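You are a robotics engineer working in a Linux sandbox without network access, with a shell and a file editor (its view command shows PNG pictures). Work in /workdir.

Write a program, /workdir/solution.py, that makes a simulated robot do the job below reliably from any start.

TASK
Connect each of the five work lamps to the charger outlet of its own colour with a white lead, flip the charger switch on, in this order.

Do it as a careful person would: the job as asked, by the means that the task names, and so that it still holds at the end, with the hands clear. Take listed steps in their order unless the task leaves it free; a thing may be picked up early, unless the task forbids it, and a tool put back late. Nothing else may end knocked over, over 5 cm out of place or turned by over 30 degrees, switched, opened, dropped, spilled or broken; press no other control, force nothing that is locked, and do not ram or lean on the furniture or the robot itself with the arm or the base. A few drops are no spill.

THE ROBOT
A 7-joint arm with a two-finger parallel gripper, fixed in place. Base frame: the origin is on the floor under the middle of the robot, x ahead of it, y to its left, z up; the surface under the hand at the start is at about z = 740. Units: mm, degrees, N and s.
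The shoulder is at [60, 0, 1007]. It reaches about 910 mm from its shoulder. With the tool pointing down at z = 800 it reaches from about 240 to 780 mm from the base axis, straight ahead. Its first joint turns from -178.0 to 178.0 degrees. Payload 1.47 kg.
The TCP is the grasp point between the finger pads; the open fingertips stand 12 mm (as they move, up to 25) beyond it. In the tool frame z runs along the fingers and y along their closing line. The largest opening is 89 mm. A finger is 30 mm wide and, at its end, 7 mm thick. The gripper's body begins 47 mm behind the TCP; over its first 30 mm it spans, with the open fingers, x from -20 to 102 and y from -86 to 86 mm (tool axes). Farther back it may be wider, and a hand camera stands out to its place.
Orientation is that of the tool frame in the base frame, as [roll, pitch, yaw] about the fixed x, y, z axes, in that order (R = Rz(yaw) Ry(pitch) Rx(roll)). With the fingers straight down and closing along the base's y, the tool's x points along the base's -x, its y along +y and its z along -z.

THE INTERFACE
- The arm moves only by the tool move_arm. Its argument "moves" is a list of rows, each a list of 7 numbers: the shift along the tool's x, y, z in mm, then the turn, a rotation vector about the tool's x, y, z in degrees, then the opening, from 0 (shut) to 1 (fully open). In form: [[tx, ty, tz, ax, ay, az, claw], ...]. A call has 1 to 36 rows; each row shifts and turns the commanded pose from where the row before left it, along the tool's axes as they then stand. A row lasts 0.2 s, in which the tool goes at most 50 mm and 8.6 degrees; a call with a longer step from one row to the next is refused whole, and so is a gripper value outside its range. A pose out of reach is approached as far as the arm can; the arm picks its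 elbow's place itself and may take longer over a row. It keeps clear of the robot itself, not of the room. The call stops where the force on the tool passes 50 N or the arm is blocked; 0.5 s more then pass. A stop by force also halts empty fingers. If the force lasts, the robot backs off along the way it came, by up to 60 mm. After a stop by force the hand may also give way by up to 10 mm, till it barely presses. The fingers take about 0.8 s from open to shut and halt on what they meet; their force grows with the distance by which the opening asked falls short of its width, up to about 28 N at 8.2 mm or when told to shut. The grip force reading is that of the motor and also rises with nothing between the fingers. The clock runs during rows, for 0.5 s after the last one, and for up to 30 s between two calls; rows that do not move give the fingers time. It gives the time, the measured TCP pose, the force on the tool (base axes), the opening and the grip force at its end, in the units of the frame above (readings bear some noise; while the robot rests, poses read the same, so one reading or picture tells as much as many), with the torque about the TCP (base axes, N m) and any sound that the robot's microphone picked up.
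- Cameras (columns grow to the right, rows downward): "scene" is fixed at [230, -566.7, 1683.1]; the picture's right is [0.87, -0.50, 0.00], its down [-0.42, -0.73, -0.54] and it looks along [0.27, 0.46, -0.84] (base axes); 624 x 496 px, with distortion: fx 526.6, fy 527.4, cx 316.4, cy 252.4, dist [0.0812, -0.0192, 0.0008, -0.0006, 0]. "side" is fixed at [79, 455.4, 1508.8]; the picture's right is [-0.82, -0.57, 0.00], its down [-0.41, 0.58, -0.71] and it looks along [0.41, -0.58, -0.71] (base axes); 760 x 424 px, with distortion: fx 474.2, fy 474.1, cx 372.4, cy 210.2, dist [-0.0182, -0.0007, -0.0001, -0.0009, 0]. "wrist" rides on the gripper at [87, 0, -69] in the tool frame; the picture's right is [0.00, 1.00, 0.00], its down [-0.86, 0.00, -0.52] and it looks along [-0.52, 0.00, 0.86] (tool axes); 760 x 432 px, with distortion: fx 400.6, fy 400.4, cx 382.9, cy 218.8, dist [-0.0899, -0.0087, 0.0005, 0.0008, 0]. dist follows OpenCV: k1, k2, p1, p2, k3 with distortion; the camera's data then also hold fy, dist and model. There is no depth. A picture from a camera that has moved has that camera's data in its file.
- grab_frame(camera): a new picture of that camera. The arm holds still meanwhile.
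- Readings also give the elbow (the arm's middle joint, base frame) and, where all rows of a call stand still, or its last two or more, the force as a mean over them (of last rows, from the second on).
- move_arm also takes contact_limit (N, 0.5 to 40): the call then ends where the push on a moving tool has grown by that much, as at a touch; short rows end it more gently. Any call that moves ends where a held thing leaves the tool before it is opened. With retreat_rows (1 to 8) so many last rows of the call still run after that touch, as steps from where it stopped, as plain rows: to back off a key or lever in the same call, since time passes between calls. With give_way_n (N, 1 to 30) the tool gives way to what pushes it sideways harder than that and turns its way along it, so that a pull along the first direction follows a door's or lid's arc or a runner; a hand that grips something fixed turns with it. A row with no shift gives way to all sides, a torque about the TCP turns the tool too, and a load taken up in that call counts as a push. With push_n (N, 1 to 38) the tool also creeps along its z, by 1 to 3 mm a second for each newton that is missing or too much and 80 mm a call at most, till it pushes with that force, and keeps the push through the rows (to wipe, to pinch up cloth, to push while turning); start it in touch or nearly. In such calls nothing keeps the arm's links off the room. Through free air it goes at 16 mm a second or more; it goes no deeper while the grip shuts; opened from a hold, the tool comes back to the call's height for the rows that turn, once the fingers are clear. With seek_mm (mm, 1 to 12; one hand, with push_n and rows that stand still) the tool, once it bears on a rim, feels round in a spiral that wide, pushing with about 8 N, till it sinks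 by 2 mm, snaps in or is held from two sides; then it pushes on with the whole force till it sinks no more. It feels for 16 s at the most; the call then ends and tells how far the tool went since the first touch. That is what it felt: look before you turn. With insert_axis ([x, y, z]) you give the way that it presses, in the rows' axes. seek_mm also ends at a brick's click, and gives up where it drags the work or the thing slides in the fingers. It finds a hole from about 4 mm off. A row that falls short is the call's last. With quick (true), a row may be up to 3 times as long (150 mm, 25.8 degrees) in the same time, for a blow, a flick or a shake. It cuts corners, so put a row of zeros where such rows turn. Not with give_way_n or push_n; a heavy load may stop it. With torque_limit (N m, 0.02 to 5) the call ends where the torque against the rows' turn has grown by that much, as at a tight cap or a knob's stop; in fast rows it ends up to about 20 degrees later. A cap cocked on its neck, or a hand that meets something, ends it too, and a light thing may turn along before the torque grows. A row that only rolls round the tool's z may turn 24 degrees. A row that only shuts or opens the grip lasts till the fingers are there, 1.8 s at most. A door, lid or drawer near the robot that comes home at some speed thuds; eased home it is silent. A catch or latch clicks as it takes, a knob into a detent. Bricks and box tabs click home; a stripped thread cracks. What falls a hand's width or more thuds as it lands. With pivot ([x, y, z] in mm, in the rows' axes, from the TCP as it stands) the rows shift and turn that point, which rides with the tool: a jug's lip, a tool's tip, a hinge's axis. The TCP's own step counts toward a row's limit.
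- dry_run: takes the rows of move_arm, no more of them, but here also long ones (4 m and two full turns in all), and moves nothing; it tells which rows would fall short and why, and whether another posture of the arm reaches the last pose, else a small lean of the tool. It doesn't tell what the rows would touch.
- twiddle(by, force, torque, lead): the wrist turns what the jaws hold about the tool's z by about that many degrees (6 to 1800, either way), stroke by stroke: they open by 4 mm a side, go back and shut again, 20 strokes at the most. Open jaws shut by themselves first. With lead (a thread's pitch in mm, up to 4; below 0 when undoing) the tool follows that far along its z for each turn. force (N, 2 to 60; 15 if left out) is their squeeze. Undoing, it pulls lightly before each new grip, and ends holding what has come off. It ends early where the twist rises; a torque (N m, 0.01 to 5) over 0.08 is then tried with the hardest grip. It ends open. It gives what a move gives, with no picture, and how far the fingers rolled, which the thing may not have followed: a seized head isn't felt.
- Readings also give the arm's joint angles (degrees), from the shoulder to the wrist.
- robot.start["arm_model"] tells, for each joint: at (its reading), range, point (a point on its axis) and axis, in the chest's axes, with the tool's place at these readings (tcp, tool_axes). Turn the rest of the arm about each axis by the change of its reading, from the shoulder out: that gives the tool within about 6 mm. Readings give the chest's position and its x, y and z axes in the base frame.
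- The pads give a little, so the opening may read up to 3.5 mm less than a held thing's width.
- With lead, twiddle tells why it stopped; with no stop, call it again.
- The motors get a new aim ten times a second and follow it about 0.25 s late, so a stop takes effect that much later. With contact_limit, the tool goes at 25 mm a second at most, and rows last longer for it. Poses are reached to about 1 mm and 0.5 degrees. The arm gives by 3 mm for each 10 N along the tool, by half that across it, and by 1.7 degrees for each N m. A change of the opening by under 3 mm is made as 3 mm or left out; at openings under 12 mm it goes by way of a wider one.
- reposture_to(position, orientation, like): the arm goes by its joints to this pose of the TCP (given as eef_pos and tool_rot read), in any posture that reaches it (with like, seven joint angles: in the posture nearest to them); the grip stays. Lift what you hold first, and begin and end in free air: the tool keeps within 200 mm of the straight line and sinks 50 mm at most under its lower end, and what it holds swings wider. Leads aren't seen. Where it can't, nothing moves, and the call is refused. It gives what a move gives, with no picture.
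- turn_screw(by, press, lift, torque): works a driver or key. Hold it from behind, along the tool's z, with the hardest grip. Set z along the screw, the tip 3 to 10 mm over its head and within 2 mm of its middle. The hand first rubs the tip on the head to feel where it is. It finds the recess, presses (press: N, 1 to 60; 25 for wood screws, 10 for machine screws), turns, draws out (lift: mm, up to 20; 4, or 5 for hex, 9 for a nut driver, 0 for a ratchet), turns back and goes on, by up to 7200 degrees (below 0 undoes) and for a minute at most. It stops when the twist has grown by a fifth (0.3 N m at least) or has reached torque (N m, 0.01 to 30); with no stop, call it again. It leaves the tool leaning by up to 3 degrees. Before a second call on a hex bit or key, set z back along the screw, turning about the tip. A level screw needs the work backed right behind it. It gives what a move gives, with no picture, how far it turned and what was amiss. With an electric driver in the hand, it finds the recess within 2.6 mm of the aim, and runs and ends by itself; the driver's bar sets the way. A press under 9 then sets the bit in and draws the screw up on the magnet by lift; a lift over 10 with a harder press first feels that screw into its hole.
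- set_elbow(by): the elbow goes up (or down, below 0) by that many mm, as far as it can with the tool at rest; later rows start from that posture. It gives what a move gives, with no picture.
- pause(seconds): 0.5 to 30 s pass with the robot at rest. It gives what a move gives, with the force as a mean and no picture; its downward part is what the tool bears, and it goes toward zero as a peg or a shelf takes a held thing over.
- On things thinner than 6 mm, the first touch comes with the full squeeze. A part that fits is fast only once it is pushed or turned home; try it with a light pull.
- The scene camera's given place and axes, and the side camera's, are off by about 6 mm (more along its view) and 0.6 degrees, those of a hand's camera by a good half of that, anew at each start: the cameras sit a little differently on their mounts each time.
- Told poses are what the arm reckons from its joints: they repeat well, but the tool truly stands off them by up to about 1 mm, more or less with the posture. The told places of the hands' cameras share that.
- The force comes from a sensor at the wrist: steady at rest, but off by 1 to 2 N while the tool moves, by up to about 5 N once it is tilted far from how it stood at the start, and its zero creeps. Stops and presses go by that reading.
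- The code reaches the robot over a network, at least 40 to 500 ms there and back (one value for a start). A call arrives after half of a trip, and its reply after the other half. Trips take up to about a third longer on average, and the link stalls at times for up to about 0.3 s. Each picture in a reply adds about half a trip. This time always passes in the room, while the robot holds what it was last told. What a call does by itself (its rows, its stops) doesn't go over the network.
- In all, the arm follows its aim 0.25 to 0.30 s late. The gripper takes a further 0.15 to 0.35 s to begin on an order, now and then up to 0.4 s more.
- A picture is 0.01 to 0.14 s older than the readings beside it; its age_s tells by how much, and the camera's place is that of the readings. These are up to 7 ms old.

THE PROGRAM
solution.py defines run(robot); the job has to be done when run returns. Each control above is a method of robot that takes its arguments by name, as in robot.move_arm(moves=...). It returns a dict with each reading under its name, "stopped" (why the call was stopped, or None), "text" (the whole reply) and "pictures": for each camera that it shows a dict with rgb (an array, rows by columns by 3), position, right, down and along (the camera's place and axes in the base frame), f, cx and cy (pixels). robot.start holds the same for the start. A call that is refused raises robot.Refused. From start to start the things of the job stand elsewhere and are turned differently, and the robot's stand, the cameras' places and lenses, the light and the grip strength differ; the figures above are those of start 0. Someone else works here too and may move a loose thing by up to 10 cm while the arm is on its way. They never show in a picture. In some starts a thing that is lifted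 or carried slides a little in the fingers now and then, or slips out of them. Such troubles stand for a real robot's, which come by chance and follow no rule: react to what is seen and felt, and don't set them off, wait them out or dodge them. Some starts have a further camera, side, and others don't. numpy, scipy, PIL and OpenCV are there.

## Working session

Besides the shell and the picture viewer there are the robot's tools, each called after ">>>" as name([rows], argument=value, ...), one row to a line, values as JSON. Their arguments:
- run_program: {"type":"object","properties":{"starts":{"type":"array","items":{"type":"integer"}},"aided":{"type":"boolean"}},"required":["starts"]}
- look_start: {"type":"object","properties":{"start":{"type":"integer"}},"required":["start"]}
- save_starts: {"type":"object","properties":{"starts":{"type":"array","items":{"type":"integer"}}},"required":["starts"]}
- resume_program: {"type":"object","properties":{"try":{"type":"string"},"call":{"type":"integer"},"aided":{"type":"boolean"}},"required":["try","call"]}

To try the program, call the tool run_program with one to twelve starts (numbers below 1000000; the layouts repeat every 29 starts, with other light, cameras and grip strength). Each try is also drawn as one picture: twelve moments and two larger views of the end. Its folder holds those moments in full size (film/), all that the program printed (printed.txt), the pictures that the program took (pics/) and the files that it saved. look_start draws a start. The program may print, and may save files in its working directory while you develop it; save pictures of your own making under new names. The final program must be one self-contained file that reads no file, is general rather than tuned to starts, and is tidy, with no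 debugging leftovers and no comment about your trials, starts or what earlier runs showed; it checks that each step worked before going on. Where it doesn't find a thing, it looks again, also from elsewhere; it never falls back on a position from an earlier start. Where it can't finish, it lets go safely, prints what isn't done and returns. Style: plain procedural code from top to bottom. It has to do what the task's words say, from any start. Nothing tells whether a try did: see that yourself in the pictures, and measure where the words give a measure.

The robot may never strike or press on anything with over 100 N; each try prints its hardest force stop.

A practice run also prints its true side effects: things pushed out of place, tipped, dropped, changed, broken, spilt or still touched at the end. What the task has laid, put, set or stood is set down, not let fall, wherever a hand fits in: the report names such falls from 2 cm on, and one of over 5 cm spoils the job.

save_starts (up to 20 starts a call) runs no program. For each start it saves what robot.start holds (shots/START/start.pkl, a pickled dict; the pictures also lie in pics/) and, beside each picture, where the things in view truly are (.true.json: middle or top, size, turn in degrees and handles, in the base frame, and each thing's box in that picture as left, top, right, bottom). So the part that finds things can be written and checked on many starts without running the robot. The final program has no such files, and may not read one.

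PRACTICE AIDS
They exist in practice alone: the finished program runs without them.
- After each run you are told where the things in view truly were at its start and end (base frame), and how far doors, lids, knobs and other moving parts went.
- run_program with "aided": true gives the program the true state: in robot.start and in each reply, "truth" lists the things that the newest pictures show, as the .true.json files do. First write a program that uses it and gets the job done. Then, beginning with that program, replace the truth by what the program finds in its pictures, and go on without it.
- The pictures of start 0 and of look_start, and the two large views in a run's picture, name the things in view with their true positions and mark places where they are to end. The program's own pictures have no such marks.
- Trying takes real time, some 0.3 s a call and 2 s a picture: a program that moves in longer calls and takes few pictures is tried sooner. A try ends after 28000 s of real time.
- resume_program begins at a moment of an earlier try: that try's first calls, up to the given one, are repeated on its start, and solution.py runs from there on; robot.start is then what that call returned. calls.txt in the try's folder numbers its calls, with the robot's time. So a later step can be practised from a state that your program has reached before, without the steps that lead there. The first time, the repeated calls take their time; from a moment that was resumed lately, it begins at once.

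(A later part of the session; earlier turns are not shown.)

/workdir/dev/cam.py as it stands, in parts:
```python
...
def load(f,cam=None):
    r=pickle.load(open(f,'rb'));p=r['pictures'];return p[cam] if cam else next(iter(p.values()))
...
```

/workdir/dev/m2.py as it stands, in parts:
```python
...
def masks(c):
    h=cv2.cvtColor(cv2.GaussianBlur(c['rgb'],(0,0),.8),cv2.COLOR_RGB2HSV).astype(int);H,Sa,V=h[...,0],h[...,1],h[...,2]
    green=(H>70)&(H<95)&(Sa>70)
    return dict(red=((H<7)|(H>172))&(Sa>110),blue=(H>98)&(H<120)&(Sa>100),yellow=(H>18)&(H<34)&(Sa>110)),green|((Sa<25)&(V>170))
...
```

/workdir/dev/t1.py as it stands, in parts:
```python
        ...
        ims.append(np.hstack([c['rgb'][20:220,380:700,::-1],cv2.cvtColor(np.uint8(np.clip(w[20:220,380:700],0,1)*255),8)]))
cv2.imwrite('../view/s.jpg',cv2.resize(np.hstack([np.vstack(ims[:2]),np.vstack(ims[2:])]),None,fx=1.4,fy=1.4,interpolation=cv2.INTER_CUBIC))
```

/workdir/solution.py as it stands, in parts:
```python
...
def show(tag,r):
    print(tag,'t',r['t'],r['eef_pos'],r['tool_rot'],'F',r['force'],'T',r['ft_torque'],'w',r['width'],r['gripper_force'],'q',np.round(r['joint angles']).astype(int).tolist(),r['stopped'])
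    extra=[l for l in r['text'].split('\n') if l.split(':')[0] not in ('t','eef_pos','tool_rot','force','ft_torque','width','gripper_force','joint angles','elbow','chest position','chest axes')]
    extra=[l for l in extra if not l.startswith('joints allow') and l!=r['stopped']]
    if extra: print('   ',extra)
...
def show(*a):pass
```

View /workdir/view/s.jpg

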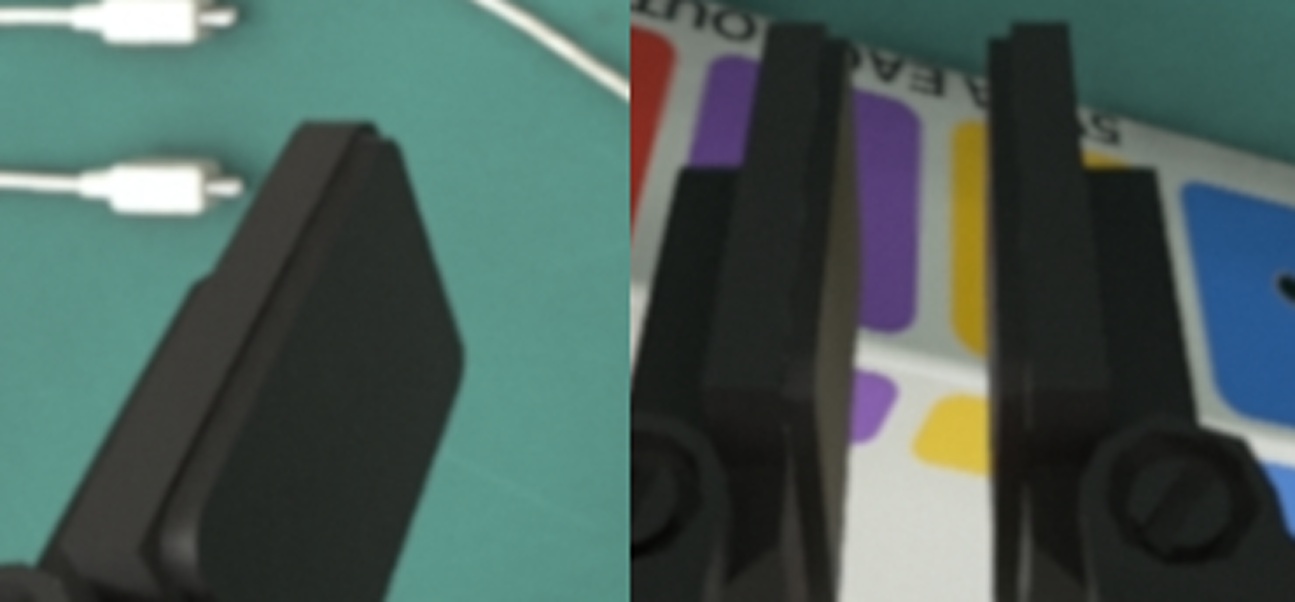

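```bash
cd /workdir/dev
cat > p1_head.py <<'E'
"""Connect each work lamp to the charger outlet of its colour, then switch the charger on.

Everything is found with the wrist camera. Lengths are in mm, angles in degrees, forces in N.
"""
import itertools
from types import SimpleNamespace

import cv2
import numpy as np
from scipy import ndimage
from scipy.optimize import least_squares, linear_sum_assignment
from scipy.spatial import ConvexHull
from scipy.spatial.transform import Rotation

TABLE = 740.0
SHOULDER = np.array([60.0, 0.0])

# The hand, in the tool frame.
FULL_OPENING = 89.0
FINGERTIP = 25.0
CAMERA_AT = np.array([86.7, 0.0, -69.8])
CAMERA_AXES = np.array([[0.0, 1.0, 0.0], [-0.856, 0.0, -0.517], [-0.517, 0.0, 0.856]])
CAMERA_TILT = 31.1

# A lead. Places on a plug count from its middle towards its tip.
CABLE_LENGTH = 430.0
PLUG_HEIGHT = 6.0
PLUG_TIP = 23.0
PLUG_SEATED = 13.0

# The rack. Places count from the middle of the charger's front: into it, and to the left.
SOCKET_HEIGHT = 36.0
CHARGER_HEIGHT = 68.0
OUTLETS = (-88.0, -44.0, 0.0, 44.0, 88.0)
SLOTS = (-265.0, -185.0, 185.0, 265.0, 345.0)
SWITCH = (64.0, -63.0)
PILOT_LIGHT = (66.0, -108.0)

# A lamp, from the middle of its front: base, upright and handle as (x, y, z) ranges.
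LAMP_PARTS = (((0, 90), (-32, 32), (0, 53)), ((62, 86), (-32, 32), (53, 131)), ((70, 78), (-26, 26), (131, 153)))
HUES = {"red": 5.0, "orange": 27.0, "yellow": 49.0, "blue": 215.0, "purple": 268.0}


E
cat > p2_camera.py <<'E'
# ---------------------------------------------------------------- geometry

def unit(angle):
    return np.array([np.cos(np.radians(angle)), np.sin(np.radians(angle))])


def bearing(vector):
    return float(np.degrees(np.arctan2(vector[1], vector[0])))


def wrap(angle):
    return (angle + 180.0) % 360.0 - 180.0


def beside(thing, ahead, left=0.0, height=0.0):
    """Base-frame points at the given offsets from a thing that has a place (at) and a heading."""
    ahead, left, height = np.broadcast_arrays(ahead, left, height)
    flat = thing.at + ahead[..., None] * unit(thing.heading) + left[..., None] * unit(thing.heading + 90)
    return np.concatenate([flat, TABLE + height[..., None]], axis=-1)


def offsets(thing, points):
    """How far points lie ahead of a thing and to its left."""
    flat = np.asarray(points)[..., :2] - thing.at
    return flat @ unit(thing.heading), flat @ unit(thing.heading + 90)


def placed(at, heading, **more):
    return SimpleNamespace(at=np.array(at[:2], float), heading=float(heading), **more)


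def corners(ranges):
    return np.array(list(itertools.product(*ranges)), float)


def grid(first, second, step=1.0):
    """All points of a rectangle, as an array of pairs."""
    spans = [np.arange(low, high + step / 2, step) for low, high in (first, second)]
    return np.stack(np.meshgrid(*spans, indexing="ij"), axis=-1)


# ---------------------------------------------------------------- the wrist camera

def read_picture(bot, picture):
    """A view: the corrected camera pose and, for each pixel, what kind of surface it shows."""
    u, _, v = np.linalg.svd([picture["right"], picture["down"], picture["along"]])
    axes = u @ v
    position = picture["position"] - bot.camera_offset + bot.camera_error[:3] @ CAMERA_AXES.T @ axes
    axes = Rotation.from_rotvec(bot.camera_error[3:], degrees=True).as_matrix() @ axes

    rgb = cv2.GaussianBlur(picture["rgb"].astype(np.float32), (0, 0), 0.6) + 0.5
    red, green, blue = cv2.split(rgb)
    hue, saturation, value = cv2.split(cv2.cvtColor(cv2.GaussianBlur(rgb, (0, 0), 0.8), cv2.COLOR_RGB2HSV))
    mat = (red < 0.74 * green) & (blue < 1.12 * green) & (blue > 0.7 * green) & (green > 40)
    tint, level = (np.median((red / green)[mat]), np.median(green[mat])) if mat.any() else (0.6, 120.0)

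    def spread(image):
        small = cv2.resize(image.astype(np.float32), None, fx=0.125, fy=0.125, interpolation=cv2.INTER_AREA)
        return cv2.resize(cv2.GaussianBlur(small, (0, 0), 4), image.shape[::-1])

    light = (spread(green * mat) + 1e-3 * level) / (spread(mat) + 1e-3)
    coloured = (saturation > 0.27) & (value > 0.35 * light) & ((hue < 75) | (hue > 196))
    dark = value < 0.5 * light
    solid = cv2.morphologyEx(np.uint8(coloured | dark), cv2.MORPH_OPEN, np.ones((7, 7)))
    return SimpleNamespace(
        position=position, axes=axes, hue=hue, saturation=saturation, brightness=value / light, rgb=rgb,
        mat=mat, coloured=coloured, open=cv2.dilate(solid, np.ones((9, 9))) == 0,
        white=np.clip((red - tint * green) / ((1 - tint) * 1.3 * light), 0, 1),
        lens=np.array([[picture["f"], 0, picture["cx"]], [0, picture["fy"], picture["cy"]], [0, 0, 1]]),
        dist=np.array(picture["dist"], float))


def look(bot):
    return read_picture(bot, bot.robot.grab_frame(camera="wrist")["pictures"]["wrist"])


def project(view, points):
    """Column and row at which base-frame points show."""
    local = (points - view.position) @ view.axes.T
    depth = np.maximum(local[..., 2], 1.0)
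    x, y = np.clip(local[..., 0] / depth, -1.4, 1.4), np.clip(local[..., 1] / depth, -1.0, 1.0)
    k1, k2, p1, p2 = view.dist[:4]
    r2 = x * x + y * y
    scale = 1 + r2 * (k1 + k2 * r2)
    x, y = x * scale + 2 * p1 * x * y + p2 * (r2 + 2 * x * x), y * scale + p1 * (r2 + 2 * y * y) + 2 * p2 * x * y
    return x * view.lens[0, 0] + view.lens[0, 2], y * view.lens[1, 1] + view.lens[1, 2]


def sample(view, image, points):
    """The values of one of the view's images at base-frame points; zero outside the picture."""
    column, row = project(view, points)
    return ndimage.map_coordinates(image.astype(np.float32), [row, column], order=1)


def slopes(view, mask):
    """The viewing directions of the masked pixels, as x/z and y/z in the camera's frame."""
    pixels = np.argwhere(mask)[:, None, ::-1].astype(np.float32)
    return cv2.undistortPoints(pixels, view.lens, view.dist)[:, 0].astype(float)


def depth_inside(parts, directions):
    """How far viewing directions lie inside the outline of convex parts given in the camera's frame."""
    depths = []
    for part in parts:
        edges = ConvexHull(part[:, :2] / np.maximum(part[:, 2:], 10.0)).equations
        depths.append(-(directions @ edges[:, :2].T + edges[:, 2]).max(axis=1))
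    return np.max(depths, axis=0)


def fit_outline(shape, guess, seen, prior):
    """Fit the numbers of a shape to silhouettes, coarsely first.

    shape(numbers, view) gives convex parts in the camera's frame; seen lists (view, inside, known) masks.
    """
    numbers = np.array(guess, float)
    for blur, stride in ((8.0, 4), (3.0, 2), (1.0, 1)):
        bands = []
        for view, inside, known in seen:
            mask = np.zeros_like(known)
            mask[::stride, ::stride] = known[::stride, ::stride]
            if mask.any():
                directions = slopes(view, mask)
                near = np.abs(depth_inside(shape(numbers, view), directions)) * view.lens[0, 0] < 6 * blur
                bands.append((view, directions[near], inside[mask][near]))

        def misfit(trial):
            errors = [0.5 + 0.5 * np.tanh(depth_inside(shape(trial, view), directions) * view.lens[0, 0] / blur) - inside
                      for view, directions, inside in bands]
            return np.concatenate(errors + [(trial - guess) * prior])

        numbers = least_squares(misfit, numbers, max_nfev=15, xtol=1e-4).x
    return numbers


def finger_parts(opening):
    """The two open fingers and their pads, in the tool frame."""
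    inner = opening / 2
    finger = corners(((-15.0, 15.0), (inner + 2.0, inner + 7.0), (-30.0, 12.2)))
    pad = corners(((-14.0, 14.0), (inner, inner + 2.0), (-30.0, 11.5)))
    return [part * (1, side, 1) for part in (finger, pad) for side in (1, -1)]


def calibrate_camera(bot, views, opening):
    """Find how the camera truly sits on its mount, from where the open fingers show against the mat."""
    parts = finger_parts(opening)

    def shape(error, view):
        axes = Rotation.from_rotvec(error[3:], degrees=True).as_matrix() @ CAMERA_AXES
        return [(part - CAMERA_AT - error[:3] @ CAMERA_AXES) @ axes.T for part in parts]

    green = np.median([view.brightness for view in views], axis=0)
    dark = np.clip((0.85 - green) / 0.4, 0, 1)
    known = np.zeros(dark.shape, bool)
    known[255:385] = True
    known[335:, :190] = known[335:, -190:] = False
    bot.camera_error = fit_outline(shape, np.zeros(6), [(views[0], dark, known)], np.array([0.05] * 3 + [3.0, 3.0, 1.0]))


E
cat > p4_leads.py <<'E'
# ---------------------------------------------------------------- finding the leads

def table_map(views, first, second, height):
    """How white the table is over a rectangle, in 1 mm cells, each from the views that look down on it best."""
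    cells = grid(first, second)
    points = np.dstack([cells, np.full(cells.shape[:2], TABLE + height)])
    white, total = np.zeros(cells.shape[:2]), np.full(cells.shape[:2], 1e-9)
    for view in views:
        sight = points - view.position
        weight = sample(view, view.open, points) * (sight[..., 2] ** 2 / (sight ** 2).sum(axis=-1)) ** 12
        white += weight * sample(view, view.white, points)
        total += weight
    return SimpleNamespace(origin=cells[0, 0], white=white / total, seen=total > 1e-8)


def map_values(plan, image, points):
    cells = np.moveaxis(points[..., :2] - plan.origin, -1, 0)
    return ndimage.map_coordinates(image, cells, order=1, output=float)


def plug_scores(plan, centres, heading):
    """How much the map looks like a plug with this heading at each of the centres."""
    def mean(ahead, left):
        patch = grid(ahead, left, 2.0).reshape(-1, 2) @ np.array([unit(heading), unit(heading + 90)])
        return map_values(plan, plan.white, centres[:, None] + patch).mean(axis=1)

    body = mean((-12, 12), (-5, 5))
    flanks = mean((-14, 14), (8, 10)) + mean((-14, 14), (-10, -8))
    shoulders = sum(mean(ahead, left) for ahead in ((16, 22), (-23, -17)) for left in ((6, 8), (-8, -6)))
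    sleeve, barrel = mean((-22, -14), (-2, 2)), mean((16, 22), (-2, 2))
    cable, beyond = mean((-32, -24), (-1, 1)), mean((26, 34), (-1, 1))
    return body - 0.3 * flanks - 0.1 * shoulders + 0.25 * (sleeve + cable - beyond) - 0.1 * barrel - 0.4


def find_plugs(plan):
    """The plugs that lie on the table, the clearest first."""
    thick = ndimage.distance_transform_edt(plan.white > 0.5)
    cells = np.argwhere((thick > 4.0) & (thick < 11.0))
    centres = plan.origin + cells[(cells % 2 == 0).all(axis=1)]
    if not len(centres):
        return []
    headings = np.arange(0.0, 360.0, 10.0)
    scores = np.array([plug_scores(plan, centres, heading) for heading in headings])
    plugs = []
    while scores.max() > 0.45:
        turn, index = np.unravel_index(scores.argmax(), scores.shape)
        near = centres[index] + grid((-2, 2), (-2, 2), 0.5).reshape(-1, 2)
        finer = headings[turn] + np.arange(-8.0, 8.1, 2.0)
        fine = np.array([plug_scores(plan, near, heading) for heading in finer])
        turn, index = np.unravel_index(fine.argmax(), fine.shape)
        plug = placed(near[index], wrap(finer[turn]), score=fine.max())
        plugs.append(plug)
        ahead, left = offsets(plug, centres)
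        scores[:, (np.abs(ahead) < 24) & (np.abs(left) < 9)] = 0
    return plugs


E
cat > build.sh <<'E'
cd /workdir/dev; cat p[1-6]_*.py > lib.py; cp lib.py ../solution.py; for f in "$@"; do cat $f >> ../solution.py; done
E
cat p[1-6]_*.py > lib.py
cat > o1.py <<'E'
from lib import *
import pickle,time
np.set_printoptions(precision=2,suppress=True,linewidth=170)
SS=(0,1,3,4,5,6,13,18,19,23,25,26)
def ld(s,n): return pickle.load(open(f'/workdir/runs/009_start{s}/{n}.pkl','rb'))
def mkbot(s,cal=True):
    st=pickle.load(open(f'/workdir/shots/{s}/start.pkl','rb'))
    R=Rotation.from_euler('xyz',st['tool_rot'],degrees=True).as_matrix()
    bot=SimpleNamespace(camera_error=np.zeros(6),camera_offset=st['pictures']['wrist']['position']-st['eef_pos']-R@CAMERA_AT)
    bot.truth=np.array([t['centre'] for t in st.get('truth',[]) if t['name']=='charging plug'])
    T={}
    for n in 'v0 v1 v2 v3'.split():
        for t in ld(s,n)['truth']:
            if t['name']=='charging plug':T[tuple(t['centre'])]=1
    bot.truth=np.array(list(T))
    if cal: calibrate_camera(bot,[vw(bot,s,n) for n in 'v0 v1 v2 v3'.split()],ld(s,'v1')['state']['width'])
    return bot
def vw(bot,s,n): return read_picture(bot,ld(s,n)['pictures']['wrist'])
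if __name__=='__main__':
  for s in SS:
    t0=time.time();bot=mkbot(s);t1=time.time()
    V=[vw(bot,s,n) for n in 'v0 v1 v2 v3'.split()]
    face=725 if s==23 else 675
    plan=table_map(V,(300,face-5),(-650,500),6);t2=time.time()
    P=find_plugs(plan);t3=time.time()
    E=[]
    for p in P:
        d=p.at-bot.truth[:,:2];E.append(d[np.linalg.norm(d,axis=1).argmin()])
    E=np.array(E);ok=np.linalg.norm(E,axis=1)<8
    print(s,bot.camera_error,len(bot.truth),len(P),ok.sum(),E[ok].mean(0),E[ok].std(0),np.array([p.score for p in P])[-4:],'%.1f %.1f %.1f'%(t1-t0,t2-t1,t3-t2))
E
sed -i 's/bot.camera_error\[:3\] @ CAMERA_AXES.T @ axes/bot.camera_error[:3] @ axes/' p2_camera.py; cat p[1-6]_*.py > lib.py; python3 o1.py
```

```text
0 [-0.95 -4.14  0.88  0.36  0.09 -0.09] 10 12 10 [-1.35 -0.7 ] [0.71 1.96] [0.88 0.69 0.57 0.49] 1.1 1.1 1.1
1 [ 3.73 -1.95 -1.61  0.18  0.21 -0.06] 10 10 10 [1.5  0.85] [0.45 1.05] [0.85 0.84 0.84 0.75] 0.9 1.1 1.1
3 [ 2.86  0.11 -3.28 -0.07  0.16 -0.18] 10 10 9 [1.   1.89] [0.33 0.84] [0.89 0.91 0.9  0.72] 0.7 0.9 0.9
4 [ 0.4   2.85  0.85 -0.27  0.04  0.03] 10 11 10 [2.05 1.4 ] [0.52 1.02] [0.89 0.91 0.79 0.55] 1.0 1.1 1.2
5 [ 0.45 -1.42  1.28  0.07  0.16  0.24] 10 11 10 [-1.8   1.25] [1.12 2.02] [0.85 0.75 0.72 0.58] 0.9 1.1 1.2
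6 [ 0.87 -0.38 -0.61  0.05  0.03 -0.1 ] 10 10 10 [0.15 1.6 ] [0.55 1.22] [0.91 0.85 0.9  0.82] 1.0 0.9 0.8
13 [-1.2  -4.49  3.18  0.43  0.08  0.43] 10 10 10 [-0.75  2.  ] [0.64 1.36] [0.84 0.85 0.85 0.82] 1.0 1.0 0.8
18 [1.22 1.65 4.87 0.06 0.05 0.  ] 10 12 9 [1.72 1.11] [0.34 1.52] [0.78 0.75 0.57 0.53] 0.9 0.9 1.2
19 [1.55 0.37 5.52 0.16 0.29 0.66] 10 11 10 [0.1  2.75] [0.54 1.74] [0.86 0.83 0.82 0.49] 0.8 0.8 0.8
23 [-1.67 -0.73  8.49  0.27  0.22  0.31] 10 10 10 [-0.3  1. ] [0.33 1.  ] [0.9  0.86 0.88 0.78] 0.9 1.0 0.9
25 [-0.52  1.54  6.52  0.01  0.24  0.32] 10 11 10 [0.7 0.4] [0.64 1.07] [0.83 0.89 0.73 0.48] 0.9 0.9 0.9
26 [ 1.73 -1.73  0.99  0.22  0.01 -0.01] 10 10 10 [0.9 2. ] [0.3  1.02] [0.9  0.87 0.83 0.72] 0.9 0.9 1.0
```

```bash
cd /workdir/dev; cat > o2.py <<'E'
from o1 import *
out={}
for s in SS:
    bot=mkbot(s);fe=bot.camera_error.copy();obs=[];face=725 if s==23 else 675
    for n in 'v0 v1 v2 v3 k0 k1 k2 k3'.split():
        v=vw(bot,s,n);c=v.position[:2]
        for p in find_plugs(table_map([v],(max(300,int(c[0])-300),face-5),(int(c[1])-300,int(c[1])+300),6)):
            d=np.linalg.norm(p.at-bot.truth[:,:2],axis=1)
            if d.min()<7 and p.score>.8:
                r=np.r_[p.at,746]-v.position;obs.append((n,v.axes@r/np.linalg.norm(r),bot.truth[d.argmin()],p.heading))
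    pics={n:ld(s,n)['pictures']['wrist'] for n in 'v0 v1 v2 v3 k0 k1 k2 k3'.split()}
    def res(e):
        o=[]
        for n,d,T,h in obs:
            c=pics[n];u,_,v=np.linalg.svd([c['right'],c['down'],c['along']]);A=u@v
            P=c['position']-bot.camera_offset+e[:3]@A+np.r_[e[6:8],0];A=Rotation.from_rotvec(e[3:6],degrees=True).as_matrix()@A
            r=d@A;q=P+r*(T[2]-P[2])/r[2];o+=list(q[:2]-T[:2]-e[8]*unit(h))
        return np.array(o)
    f=least_squares(res,np.zeros(9),loss='soft_l1')
    print(s,len(obs),fe,f.x,'%.2f'%f.fun.std(),bot.camera_offset);out[s]=f.x
pickle.dump(out,open('truecal.pkl','wb'))
E
python3 o2.py
```

```text
0 32 [-0.95 -4.14  0.88  0.36  0.09 -0.09] [-0.89 -3.47 -0.09  0.13  0.11 -0.14  0.18  0.36  1.47] 1.13 [ 0.9  0.5 -0. ]
1 33 [ 3.73 -1.95 -1.61  0.18  0.21 -0.06] [ 2.98 -4.08 -1.07  0.73 -0.11 -0.01  0.08  0.18  1.22] 0.64 [-0.7   0.75 -0.2 ]
3 38 [ 2.86  0.11 -3.28 -0.07  0.16 -0.18] [ 2.63 -0.37 -2.94  0.17  0.05 -0.36 -0.01 -1.22  1.23] 0.86 [-0.    0.95 -0.  ]
4 32 [ 0.4   2.85  0.85 -0.27  0.04  0.03] [ 0.24  1.08  1.24  0.31 -0.1   0.06 -0.12 -0.69  1.29] 0.76 [-1.  -0.5  0.1]
5 28 [ 0.45 -1.42  1.28  0.07  0.16  0.24] [-0.59 -2.11  0.23  0.06 -0.14  0.23  0.77  0.28  1.32] 0.68 [-0.1  0.8 -0.1]
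6 37 [ 0.87 -0.38 -0.61  0.05  0.03 -0.1 ] [ 1.07 -1.2   0.36  0.22 -0.12 -0.1   0.26 -0.21  1.37] 0.72 [-0.5  0.9 -0.3]
13 36 [-1.2  -4.49  3.18  0.43  0.08  0.43] [ 0.71 -6.07  4.3   0.69  0.17  0.52  0.03 -0.79  1.74] 1.43 [ 0.42  0.73 -0.25]
18 29 [1.22 1.65 4.87 0.06 0.05 0.  ] [ 2.14 -0.79  5.52  0.74  0.07  0.01  0.52  0.24  1.69] 1.18 [ 0.6 -0.6 -0. ]
19 32 [1.55 0.37 5.52 0.16 0.29 0.66] [ 2.69  0.5   5.84  0.2   0.26  0.84  0.27 -1.34  1.92] 0.73 [1.1  0.17 0.3 ]
23 24 [-1.67 -0.73  8.49  0.27  0.22  0.31] [-2.37 -0.79  8.81  0.09  0.1   0.25 -0.51 -0.69  1.16] 0.86 [ 0.52 -0.9   0.15]
25 26 [-0.52  1.54  6.52  0.01  0.24  0.32] [-1.38 -1.1   6.19  0.57  0.1   0.26 -0.26  0.19  1.89] 0.91 [ 0.8   0.02 -0.3 ]
26 30 [ 1.73 -1.73  0.99  0.22  0.01 -0.01] [ 0.15 -3.34  1.06  0.55 -0.44 -0.06 -0.65 -0.58  1.14] 0.69 [1.  0.4 0.2]
```

```bash
cd /workdir/dev; sed -i 's/\[3.0, 3.0, 1.0\]/[10.0, 10.0, 1.0]/' p2_camera.py; cat p[1-6]_*.py > lib.py; cat > o3.py <<'E'
from o1 import *
import sys
def draw(plan,P,paths=()):
    im=cv2.cvtColor(np.uint8(plan.white*255),cv2.COLOR_GRAY2BGR);im[~plan.seen]=(60,0,0)
    im=np.ascontiguousarray(im[::-1,::-1]);H,W=im.shape[:2]
    px=lambda q:(int(W-1-(q[1]-plan.origin[1])),int(H-1-(q[0]-plan.origin[0])))
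    for k,path in enumerate(paths):
        cv2.polylines(im,[np.array([px(q) for q in path])],False,[(0,255,0),(255,128,0),(0,128,255),(255,0,255),(0,255,255)][k%5],1)
    for i,p in enumerate(P):
        cv2.arrowedLine(im,px(p.at),px(p.at+30*unit(p.heading)),(0,0,255),1,tipLength=.3);cv2.putText(im,'%d:%.2f'%(i,p.score),px(p.at+[9,0]),0,.4,(0,255,255),1)
    return im
if __name__=='__main__':
  ims=[]
  for s in map(int,sys.argv[1:]):
    bot=mkbot(s);V=[vw(bot,s,n) for n in 'v0 v1 v2 v3'.split()]
    plan=table_map(V,(350,670),(-600,400),6);ims.append(draw(plan,find_plugs(plan)))
  cv2.imwrite('../view/s.jpg',np.vstack(ims))
E
python3 o3.py 0 3 18
```

```text
(no output)
```

View /workdir/view/s.jpg

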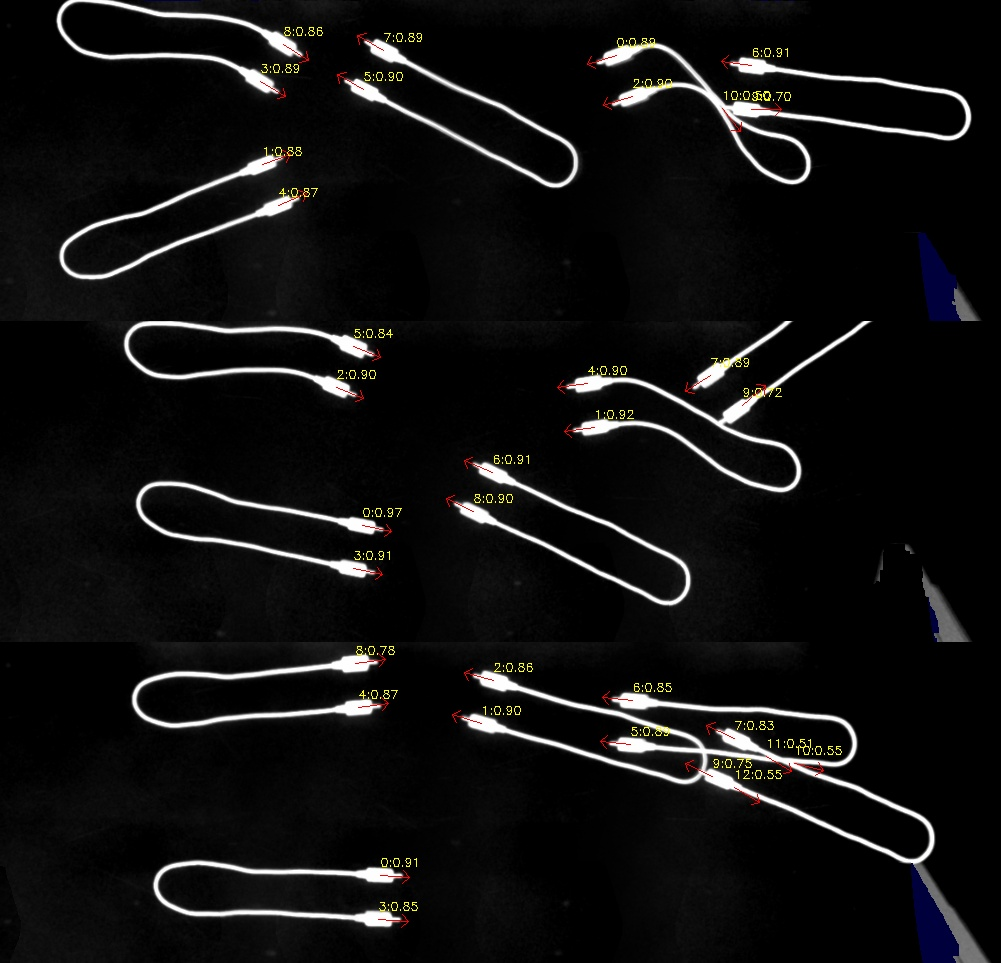

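```bash
cd /workdir/dev; sed -i 's/(1 - tint) \* 1.3 \* light/(1 - tint) * 1.7 * light/' p2_camera.py; cat p[1-6]_*.py > lib.py; cat > o4.py <<'E'
from o1 import *
np.set_printoptions(precision=0,suppress=True,linewidth=250)
A=[];B=[];G=grid((-36,36),(-12,12),2.)
for s in SS[:8]:
    bot=mkbot(s);V=[vw(bot,s,n) for n in 'v0 v1 v2 v3'.split()]
    for L,plan in ((A,table_map(V,(350,670),(-600,400),6)),(B,table_map([vw(bot,s,'k1')],(350,670),(-300,200),6)),(B,table_map([vw(bot,s,'k0')],(350,670),(-300,200),6)),(B,table_map([vw(bot,s,'k2')],(350,670),(-450,0),6))):
      for p in find_plugs(plan):
        if p.score>.7: L.append(map_values(plan,plan.white,beside(p,G[...,0]-1.4,G[...,1])))
for L in (A,B):
    print(len(L));M=np.median(L,0);print(np.int32(G[:,0,0]));print(np.int32(M.T[6:]*99));print(np.percentile(np.array(L)[:,18,6],[0,10,50]) *99,np.percentile(np.array(L)[:,2,5:8].max(1),[0,10,50]) *99)
E
python3 o4.py
```

```text
80
[-36 -34 -32 -30 -28 -26 -24 -22 -20 -18 -16 -14 -12 -10  -8  -6  -4  -2   0   2   4   6   8  10  12  14  16  18  20  22  24  26  28  30  32  34  36]
[[95 95 96 96 97 97 97 98 98 98 98 98 98 98 98 98 98 98 98 98 98 98 98 98 98 93 85 82 79 53 14  2  1  1  1  0  0]
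 [60 60 60 59 57 57 60 81 93 96 97 98 98 98 98 98 98 98 98 98 98 98 98 98 98 82 60 56 51 34  8  2  1  1  0  0  0]
 [ 9 10  9  9  9  9 12 23 33 43 52 64 87 97 98 98 98 98 98 98 98 98 98 98 95 63 18 11  9  6  3  2  1  1  0  0  0]
 [ 3  3  3  3  3  4  4  5  6  8 10 17 44 69 76 78 79 79 78 79 79 78 79 78 66 31  8  5  4  3  2  1  1  1  0  0  0]
 [ 2  2  2  2  2  2  3  3  4  4  5  7 11 19 23 24 24 24 24 24 23 23 23 22 17  9  5  4  3  2  2  1  1  1  1  0  0]
 [ 1  1  1  2  2  2  2  2  3  3  3  4  5  5  6  7  7  7  7  7  7  7  7  6  6  4  4  3  2  2  1  1  1  0  0  1  0]
 [ 1  1  1  1  1  1  2  2  2  2  3  3  3  4  4  4  5  5  5  5  5  5  4  4  4  3  3  2  2  1  1  1  0  0  0  0  0]]
[87. 98. 99.] [85. 92. 96.]
69
[-36 -34 -32 -30 -28 -26 -24 -22 -20 -18 -16 -14 -12 -10  -8  -6  -4  -2   0   2   4   6   8  10  12  14  16  18  20  22  24  26  28  30  32  34  36]
[[98 98 98 98 98 98 98 98 98 98 98 98 98 98 98 98 98 98 98 98 98 98 98 98 98 94 84 81 77 40  2  0  0  0  0  0  0]
 [58 57 55 56 55 55 62 89 97 98 98 98 98 98 98 98 98 98 98 98 98 98 98 98 98 89 63 62 51 26  2  0  0  0  0  0  0]
 [ 4  4  3  3  3  4  7 15 25 37 49 70 91 98 98 98 98 98 98 98 98 98 98 98 98 76 15  8  6  3  0  0  0  0  0  0  0]
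 [ 0  0  1  1  2  2  3  3  4  5  7 12 57 76 85 86 87 86 85 86 84 84 84 83 70 24  6  3  1  0  0  0  0  0  0  0  0]
 [ 0  0  0  0  0  0  1  2  2  4  4  6 10 15 18 20 21 20 19 19 15 15 14 11  9  4  2  1  0  0  0  0  0  0  0  0  0]
 [ 0  0  0  0  0  0  0  1  2  2  3  3  4  4  5  6  6  6  6  7  6  5  5  4  3  2  1  0  0  0  0  0  0  0  0  0  0]
 [ 0  0  0  0  0  0  0  0  0  1  1  1  1  2  2  3  3  3  4  3  4  3  2  3  2  1  0  0  0  0  0  0  0  0  0  0  0]]
[92. 99. 99.] [ 0. 93. 99.]
```

```bash
cd /workdir/dev; python3 - <<'E'
s=open('p4_leads.py').read()
i=s.index('def plug_scores')
s=s[:i]+'''def plug_scores(plan, centres, heading):
    """How much the map looks like a plug with this heading at each of the centres: 1 at best."""
    ahead, left = grid((-36, 30), (-10, 10), 2.0).reshape(-1, 2).T
    half_width = np.interp(ahead, (-24, -14, -12, 13, 15, 21, 24), (2.2, 4.6, 6.8, 6.8, 2.3, 2.2, -2.0))
    outline = np.clip(0.5 + (half_width - np.abs(left)) / 3, 0, 1)
    patch = np.outer(ahead, unit(heading)) + np.outer(left, unit(heading + 90))
    excess = map_values(plan, plan.white, centres[:, None] + patch) - outline
    missing = np.minimum(excess, 0) ** 2 @ np.where(ahead > 14, 0.3, 1.0)
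    return 1 - (missing + 0.25 * (np.maximum(excess, 0) ** 2).sum(axis=1)) / 30


def find_plugs(plan):
    """What looks like plugs lying on the table, the clearest first."""
    thick = ndimage.distance_transform_edt(plan.white > 0.45)
    cells = np.argwhere((thick > 4.5) & (thick < 12.0))
    centres = plan.origin + cells[(cells % 2 == 0).all(axis=1)]
    if not len(centres):
        return []
    headings = np.arange(0.0, 360.0, 7.5)
    scores = np.array([plug_scores(plan, centres, heading) for heading in headings])
    plugs = []
    while scores.max() > 0.3 and len(plugs) < 16:
        turn, index = np.unravel_index(scores.argmax(), scores.shape)
        near = centres[index] + grid((-1.5, 1.5), (-1.5, 1.5), 0.5).reshape(-1, 2)
        finer = headings[turn] + np.arange(-6.0, 6.1, 1.5)
        fine = np.array([plug_scores(plan, near, heading) for heading in finer])
        turn, index = np.unravel_index(fine.argmax(), fine.shape)
        plugs.append(placed(near[index], wrap(finer[turn]), score=fine.max()))
        ahead, left = offsets(plugs[-1], centres)
        scores[:, (np.abs(ahead) < 24) & (np.abs(left) < 9)] = 0
    return plugs


def follow_cable(plan, start, plugs):
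    """Follow the cable behind a plug along many smooth ways at once.

    Gives, for each of the plugs, the cost and the points of the best way that ends in it after a lead's length.
    """
    step, turns = 5.0, np.radians([-28, -18, -10, -4, 0, 4, 10, 18, 28])
    gaps = np.where(plan.seen, 1 - np.clip(1.4 * ndimage.gaussian_filter(plan.white, 1.0), 0, 1), 0.3)
    ways = beside(start, -PLUG_TIP)[None, None, :2]
    angles, costs = np.radians([start.heading + 180]), np.zeros(1)
    best = [(np.inf, None)] * len(plugs)
    for count in range(1, int((CABLE_LENGTH + 40) / step)):
        parents = np.repeat(np.arange(len(ways)), len(turns))
        bends = np.tile(turns, len(ways))
        angles = angles[parents] + bends
        points = ways[parents, -1] + step * np.stack([np.cos(angles), np.sin(angles)], axis=1)
        costs = costs[parents] + 1 - map_values(plan, 1 - gaps, points) + 2.5 * bends ** 2
        order = np.argsort(costs)
        states = np.round(np.c_[points / 2, np.degrees(angles) % 360 / 10][order]) @ (1e6, 1e2, 1)
        keep = order[np.sort(np.unique(states, return_index=True)[1])[:600]]
        ways = np.concatenate([ways[parents[keep]], points[keep, None]], axis=1)
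        angles, costs = angles[keep], costs[keep]
        if count * step < CABLE_LENGTH - 50:
            continue
        for index, plug in enumerate(plugs):
            miss = np.linalg.norm(ways[:, -1] - beside(plug, -PLUG_TIP)[:2], axis=1)
            askew = wrap(np.degrees(angles) - plug.heading)
            totals = costs + (miss / 4) ** 2 + (askew / 20) ** 2 + ((count * step - CABLE_LENGTH) / 12) ** 2
            if totals.min() < best[index][0]:
                best[index] = (totals.min(), ways[totals.argmin()])
    return best


'''
open('p4_leads.py','w').write(s)
E
cat p[1-6]_*.py > lib.py; cat > o5.py <<'E'
from o3 import *
ims=[]
for s in SS:
    bot=mkbot(s);V=[vw(bot,s,n) for n in 'v0 v1 v2 v3'.split()]
    face=725 if s==23 else 675
    plan=table_map(V,(330,face+60),(-650,480),6);t0=time.time();P=find_plugs(plan);t1=time.time()
    plan2=table_map(V,(330,face+60),(-650,480),3);t2=time.time()
    d=np.array([np.linalg.norm(p.at-bot.truth[:,:2],axis=1).min() for p in P])
    R=[follow_cable(plan2,p,P) for p in P];t3=time.time()
    print(s,np.array([p.score for p in P])[7:],(d<3).sum(),'%.1f %.1f'%(t1-t0,t3-t2))
    o=''
    for i,r in enumerate(R):
        c=np.array([x[0] for x in r]);c[i]=1e9;j,k=np.argsort(c)[:2];o+=' %d>%d %.0f/%.0f L%d'%(i,j,c[j],min(c[k],99),5*(len(r[j][1])-1))
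    print('  ',o)
E
python3 o5.py
```

```text
0 [0.95 0.96 0.7  0.52 0.34] 9 2.3 6.1
    0>9 2/99 L425 1>3 3/99 L425 2>4 3/99 L425 3>1 3/99 L425 4>2 3/99 L425 5>6 2/99 L430 6>5 2/99 L430 7>8 4/67 L430 8>7 4/99 L430 9>0 3/99 L425 10>1 2963/99 L380 11>0 390/99 L390
1 [0.96 0.95 0.86 0.48] 10 2.0 5.3
    0>3 3/99 L425 1>4 3/99 L425 2>5 3/99 L430 3>0 3/99 L425 4>1 3/99 L425 5>2 2/45 L430 6>9 3/99 L425 7>8 3/99 L425 8>7 2/99 L425 9>6 3/71 L430 10>3 4799/99 L380
3 [0.95 0.96 0.84 0.48 0.37] 10 1.7 6.2
    0>1 3/99 L430 1>0 3/99 L430 2>4 3/99 L425 3>9 5/99 L425 4>2 3/99 L425 5>7 3/99 L430 6>8 3/99 L425 7>5 3/99 L430 8>6 2/99 L425 9>3 5/99 L425 10>3 185/99 L390 11>3 186/99 L385
4 [0.95 0.94 0.85] 10 1.5 4.9
    0>2 4/99 L425 1>4 3/3 L425 2>0 4/99 L425 3>6 3/3 L425 4>1 3/3 L425 5>9 8/99 L425 6>3 3/3 L425 7>8 3/99 L425 8>7 3/99 L425 9>5 8/99 L425
5 [0.96 0.97 0.83 0.44 0.35] 10 2.0 6.1
    0>1 4/99 L430 1>0 3/99 L425 2>9 3/99 L425 3>8 7/99 L425 4>7 3/99 L425 5>6 3/99 L425 6>5 2/99 L425 7>4 3/99 L420 8>3 7/99 L425 9>2 2/99 L430 10>2 1454/99 L380 11>2 1187/99 L380
6 [0.95 0.96 0.95 0.47 0.38] 10 1.9 5.9
    0>2 2/99 L425 1>3 2/99 L425 2>0 3/99 L425 3>1 3/99 L425 4>7 2/99 L425 5>8 3/77 L425 6>9 3/5 L430 7>4 3/99 L425 8>5 3/99 L425 9>6 3/99 L430 10>2 2782/99 L380 11>1 1803/99 L380
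13 [0.96 0.97 0.95 0.37 0.35] 10 1.9 5.6
    0>1 2/66 L425 1>0 2/67 L425 2>4 2/99 L425 3>7 3/99 L425 4>2 2/99 L425 5>6 2/99 L425 6>5 2/99 L425 7>3 3/99 L425 8>9 2/66 L425 9>8 3/68 L425 10>2 325/99 L385 11>9 6160/99 L380
18 [0.92 0.86 0.82 0.49 0.32] 10 2.0 5.7
    0>3 2/99 L430 1>2 3/99 L425 2>1 3/50 L425 3>0 3/31 L430 4>5 3/99 L425 5>4 2/99 L425 6>7 2/99 L425 7>6 3/99 L425 8>9 2/99 L425 9>8 2/14 L425 10>9 1091/99 L380 11>9 899/99 L380
19 [0.95 0.95 0.87 0.38 0.31] 9 1.8 6.0
    0>1 3/99 L425 1>0 3/99 L425 2>4 5/99 L430 3>9 3/99 L425 4>2 5/99 L430 5>6 3/99 L425 6>5 3/99 L425 7>8 2/99 L425 8>7 2/99 L425 9>3 3/99 L430 10>11 102/99 L380 11>0 219/99 L380
23 [0.97 0.97 0.96] 10 1.3 5.3
    0>5 3/99 L425 1>4 3/99 L425 2>9 2/99 L425 3>8 3/99 L430 4>1 4/99 L425 5>0 3/99 L425 6>7 2/99 L425 7>6 2/99 L425 8>3 2/99 L430 9>2 2/99 L425
25 [0.96 0.97 0.82 0.42] 10 1.9 5.2
    0>1 3/99 L430 1>0 3/99 L430 2>3 3/99 L425 3>2 3/99 L425 4>9 2/55 L425 5>6 3/99 L425 6>5 3/71 L425 7>8 3/99 L425 8>7 2/99 L430 9>4 2/99 L425 10>2 2910/99 L380
26 [0.85 0.88 0.96 0.47 0.32] 10 2.1 5.3
    0>2 3/99 L425 1>4 3/99 L425 2>0 3/99 L425 3>5 3/99 L420 4>1 2/99 L425 5>3 3/99 L420 6>9 2/99 L430 7>8 2/99 L425 8>7 2/99 L425 9>6 3/99 L430 10>8 2442/99 L380 11>8 1397/99 L380
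```

```bash
cd /workdir/dev; sed -i 's/^CABLE_LENGTH = 430.0/CABLE_LENGTH = 427.0/' p1_head.py; cat p[1-6]_*.py > lib.py; cat > o6.py <<'E'
from o3 import *
ims=[]
for s in (4,6,0):
    bot=mkbot(s);V=[vw(bot,s,n) for n in 'v0 v1 v2 v3'.split()]
    plan=table_map(V,(380,700),(-650,400),5);P=find_plugs(plan)[:10]
    ims.append(draw(plan,P))
    print([(p.at-bot.truth[np.linalg.norm(p.at-bot.truth[:,:2],axis=1).argmin(),:2]).round(1).tolist() for p in P])
cv2.imwrite('../view/s.jpg',np.vstack(ims))
E
python3 o6.py
```

```text
[[1.5, 2.0], [1.5, 1.0], [0.5, 1.5], [1.0, 1.0], [1.0, 1.5], [1.0, 1.5], [1.0, 1.0], [1.0, 0.5], [0.5, 0.0], [1.5, 1.5]]
[[0.0, 1.5], [0.5, 1.5], [0.0, 1.0], [0.5, 1.0], [0.0, 1.0], [0.0, 1.5], [0.0, 1.0], [1.0, 1.0], [0.0, 1.5], [0.5, 1.0]]
[[1.0, 0.5], [-0.5, -2.0], [0.0, 0.0], [0.0, 0.5], [0.0, 0.5], [0.5, -0.5], [0.0, -1.0], [0.5, -1.0], [1.0, -1.5], [0.0, -2.5]]
```

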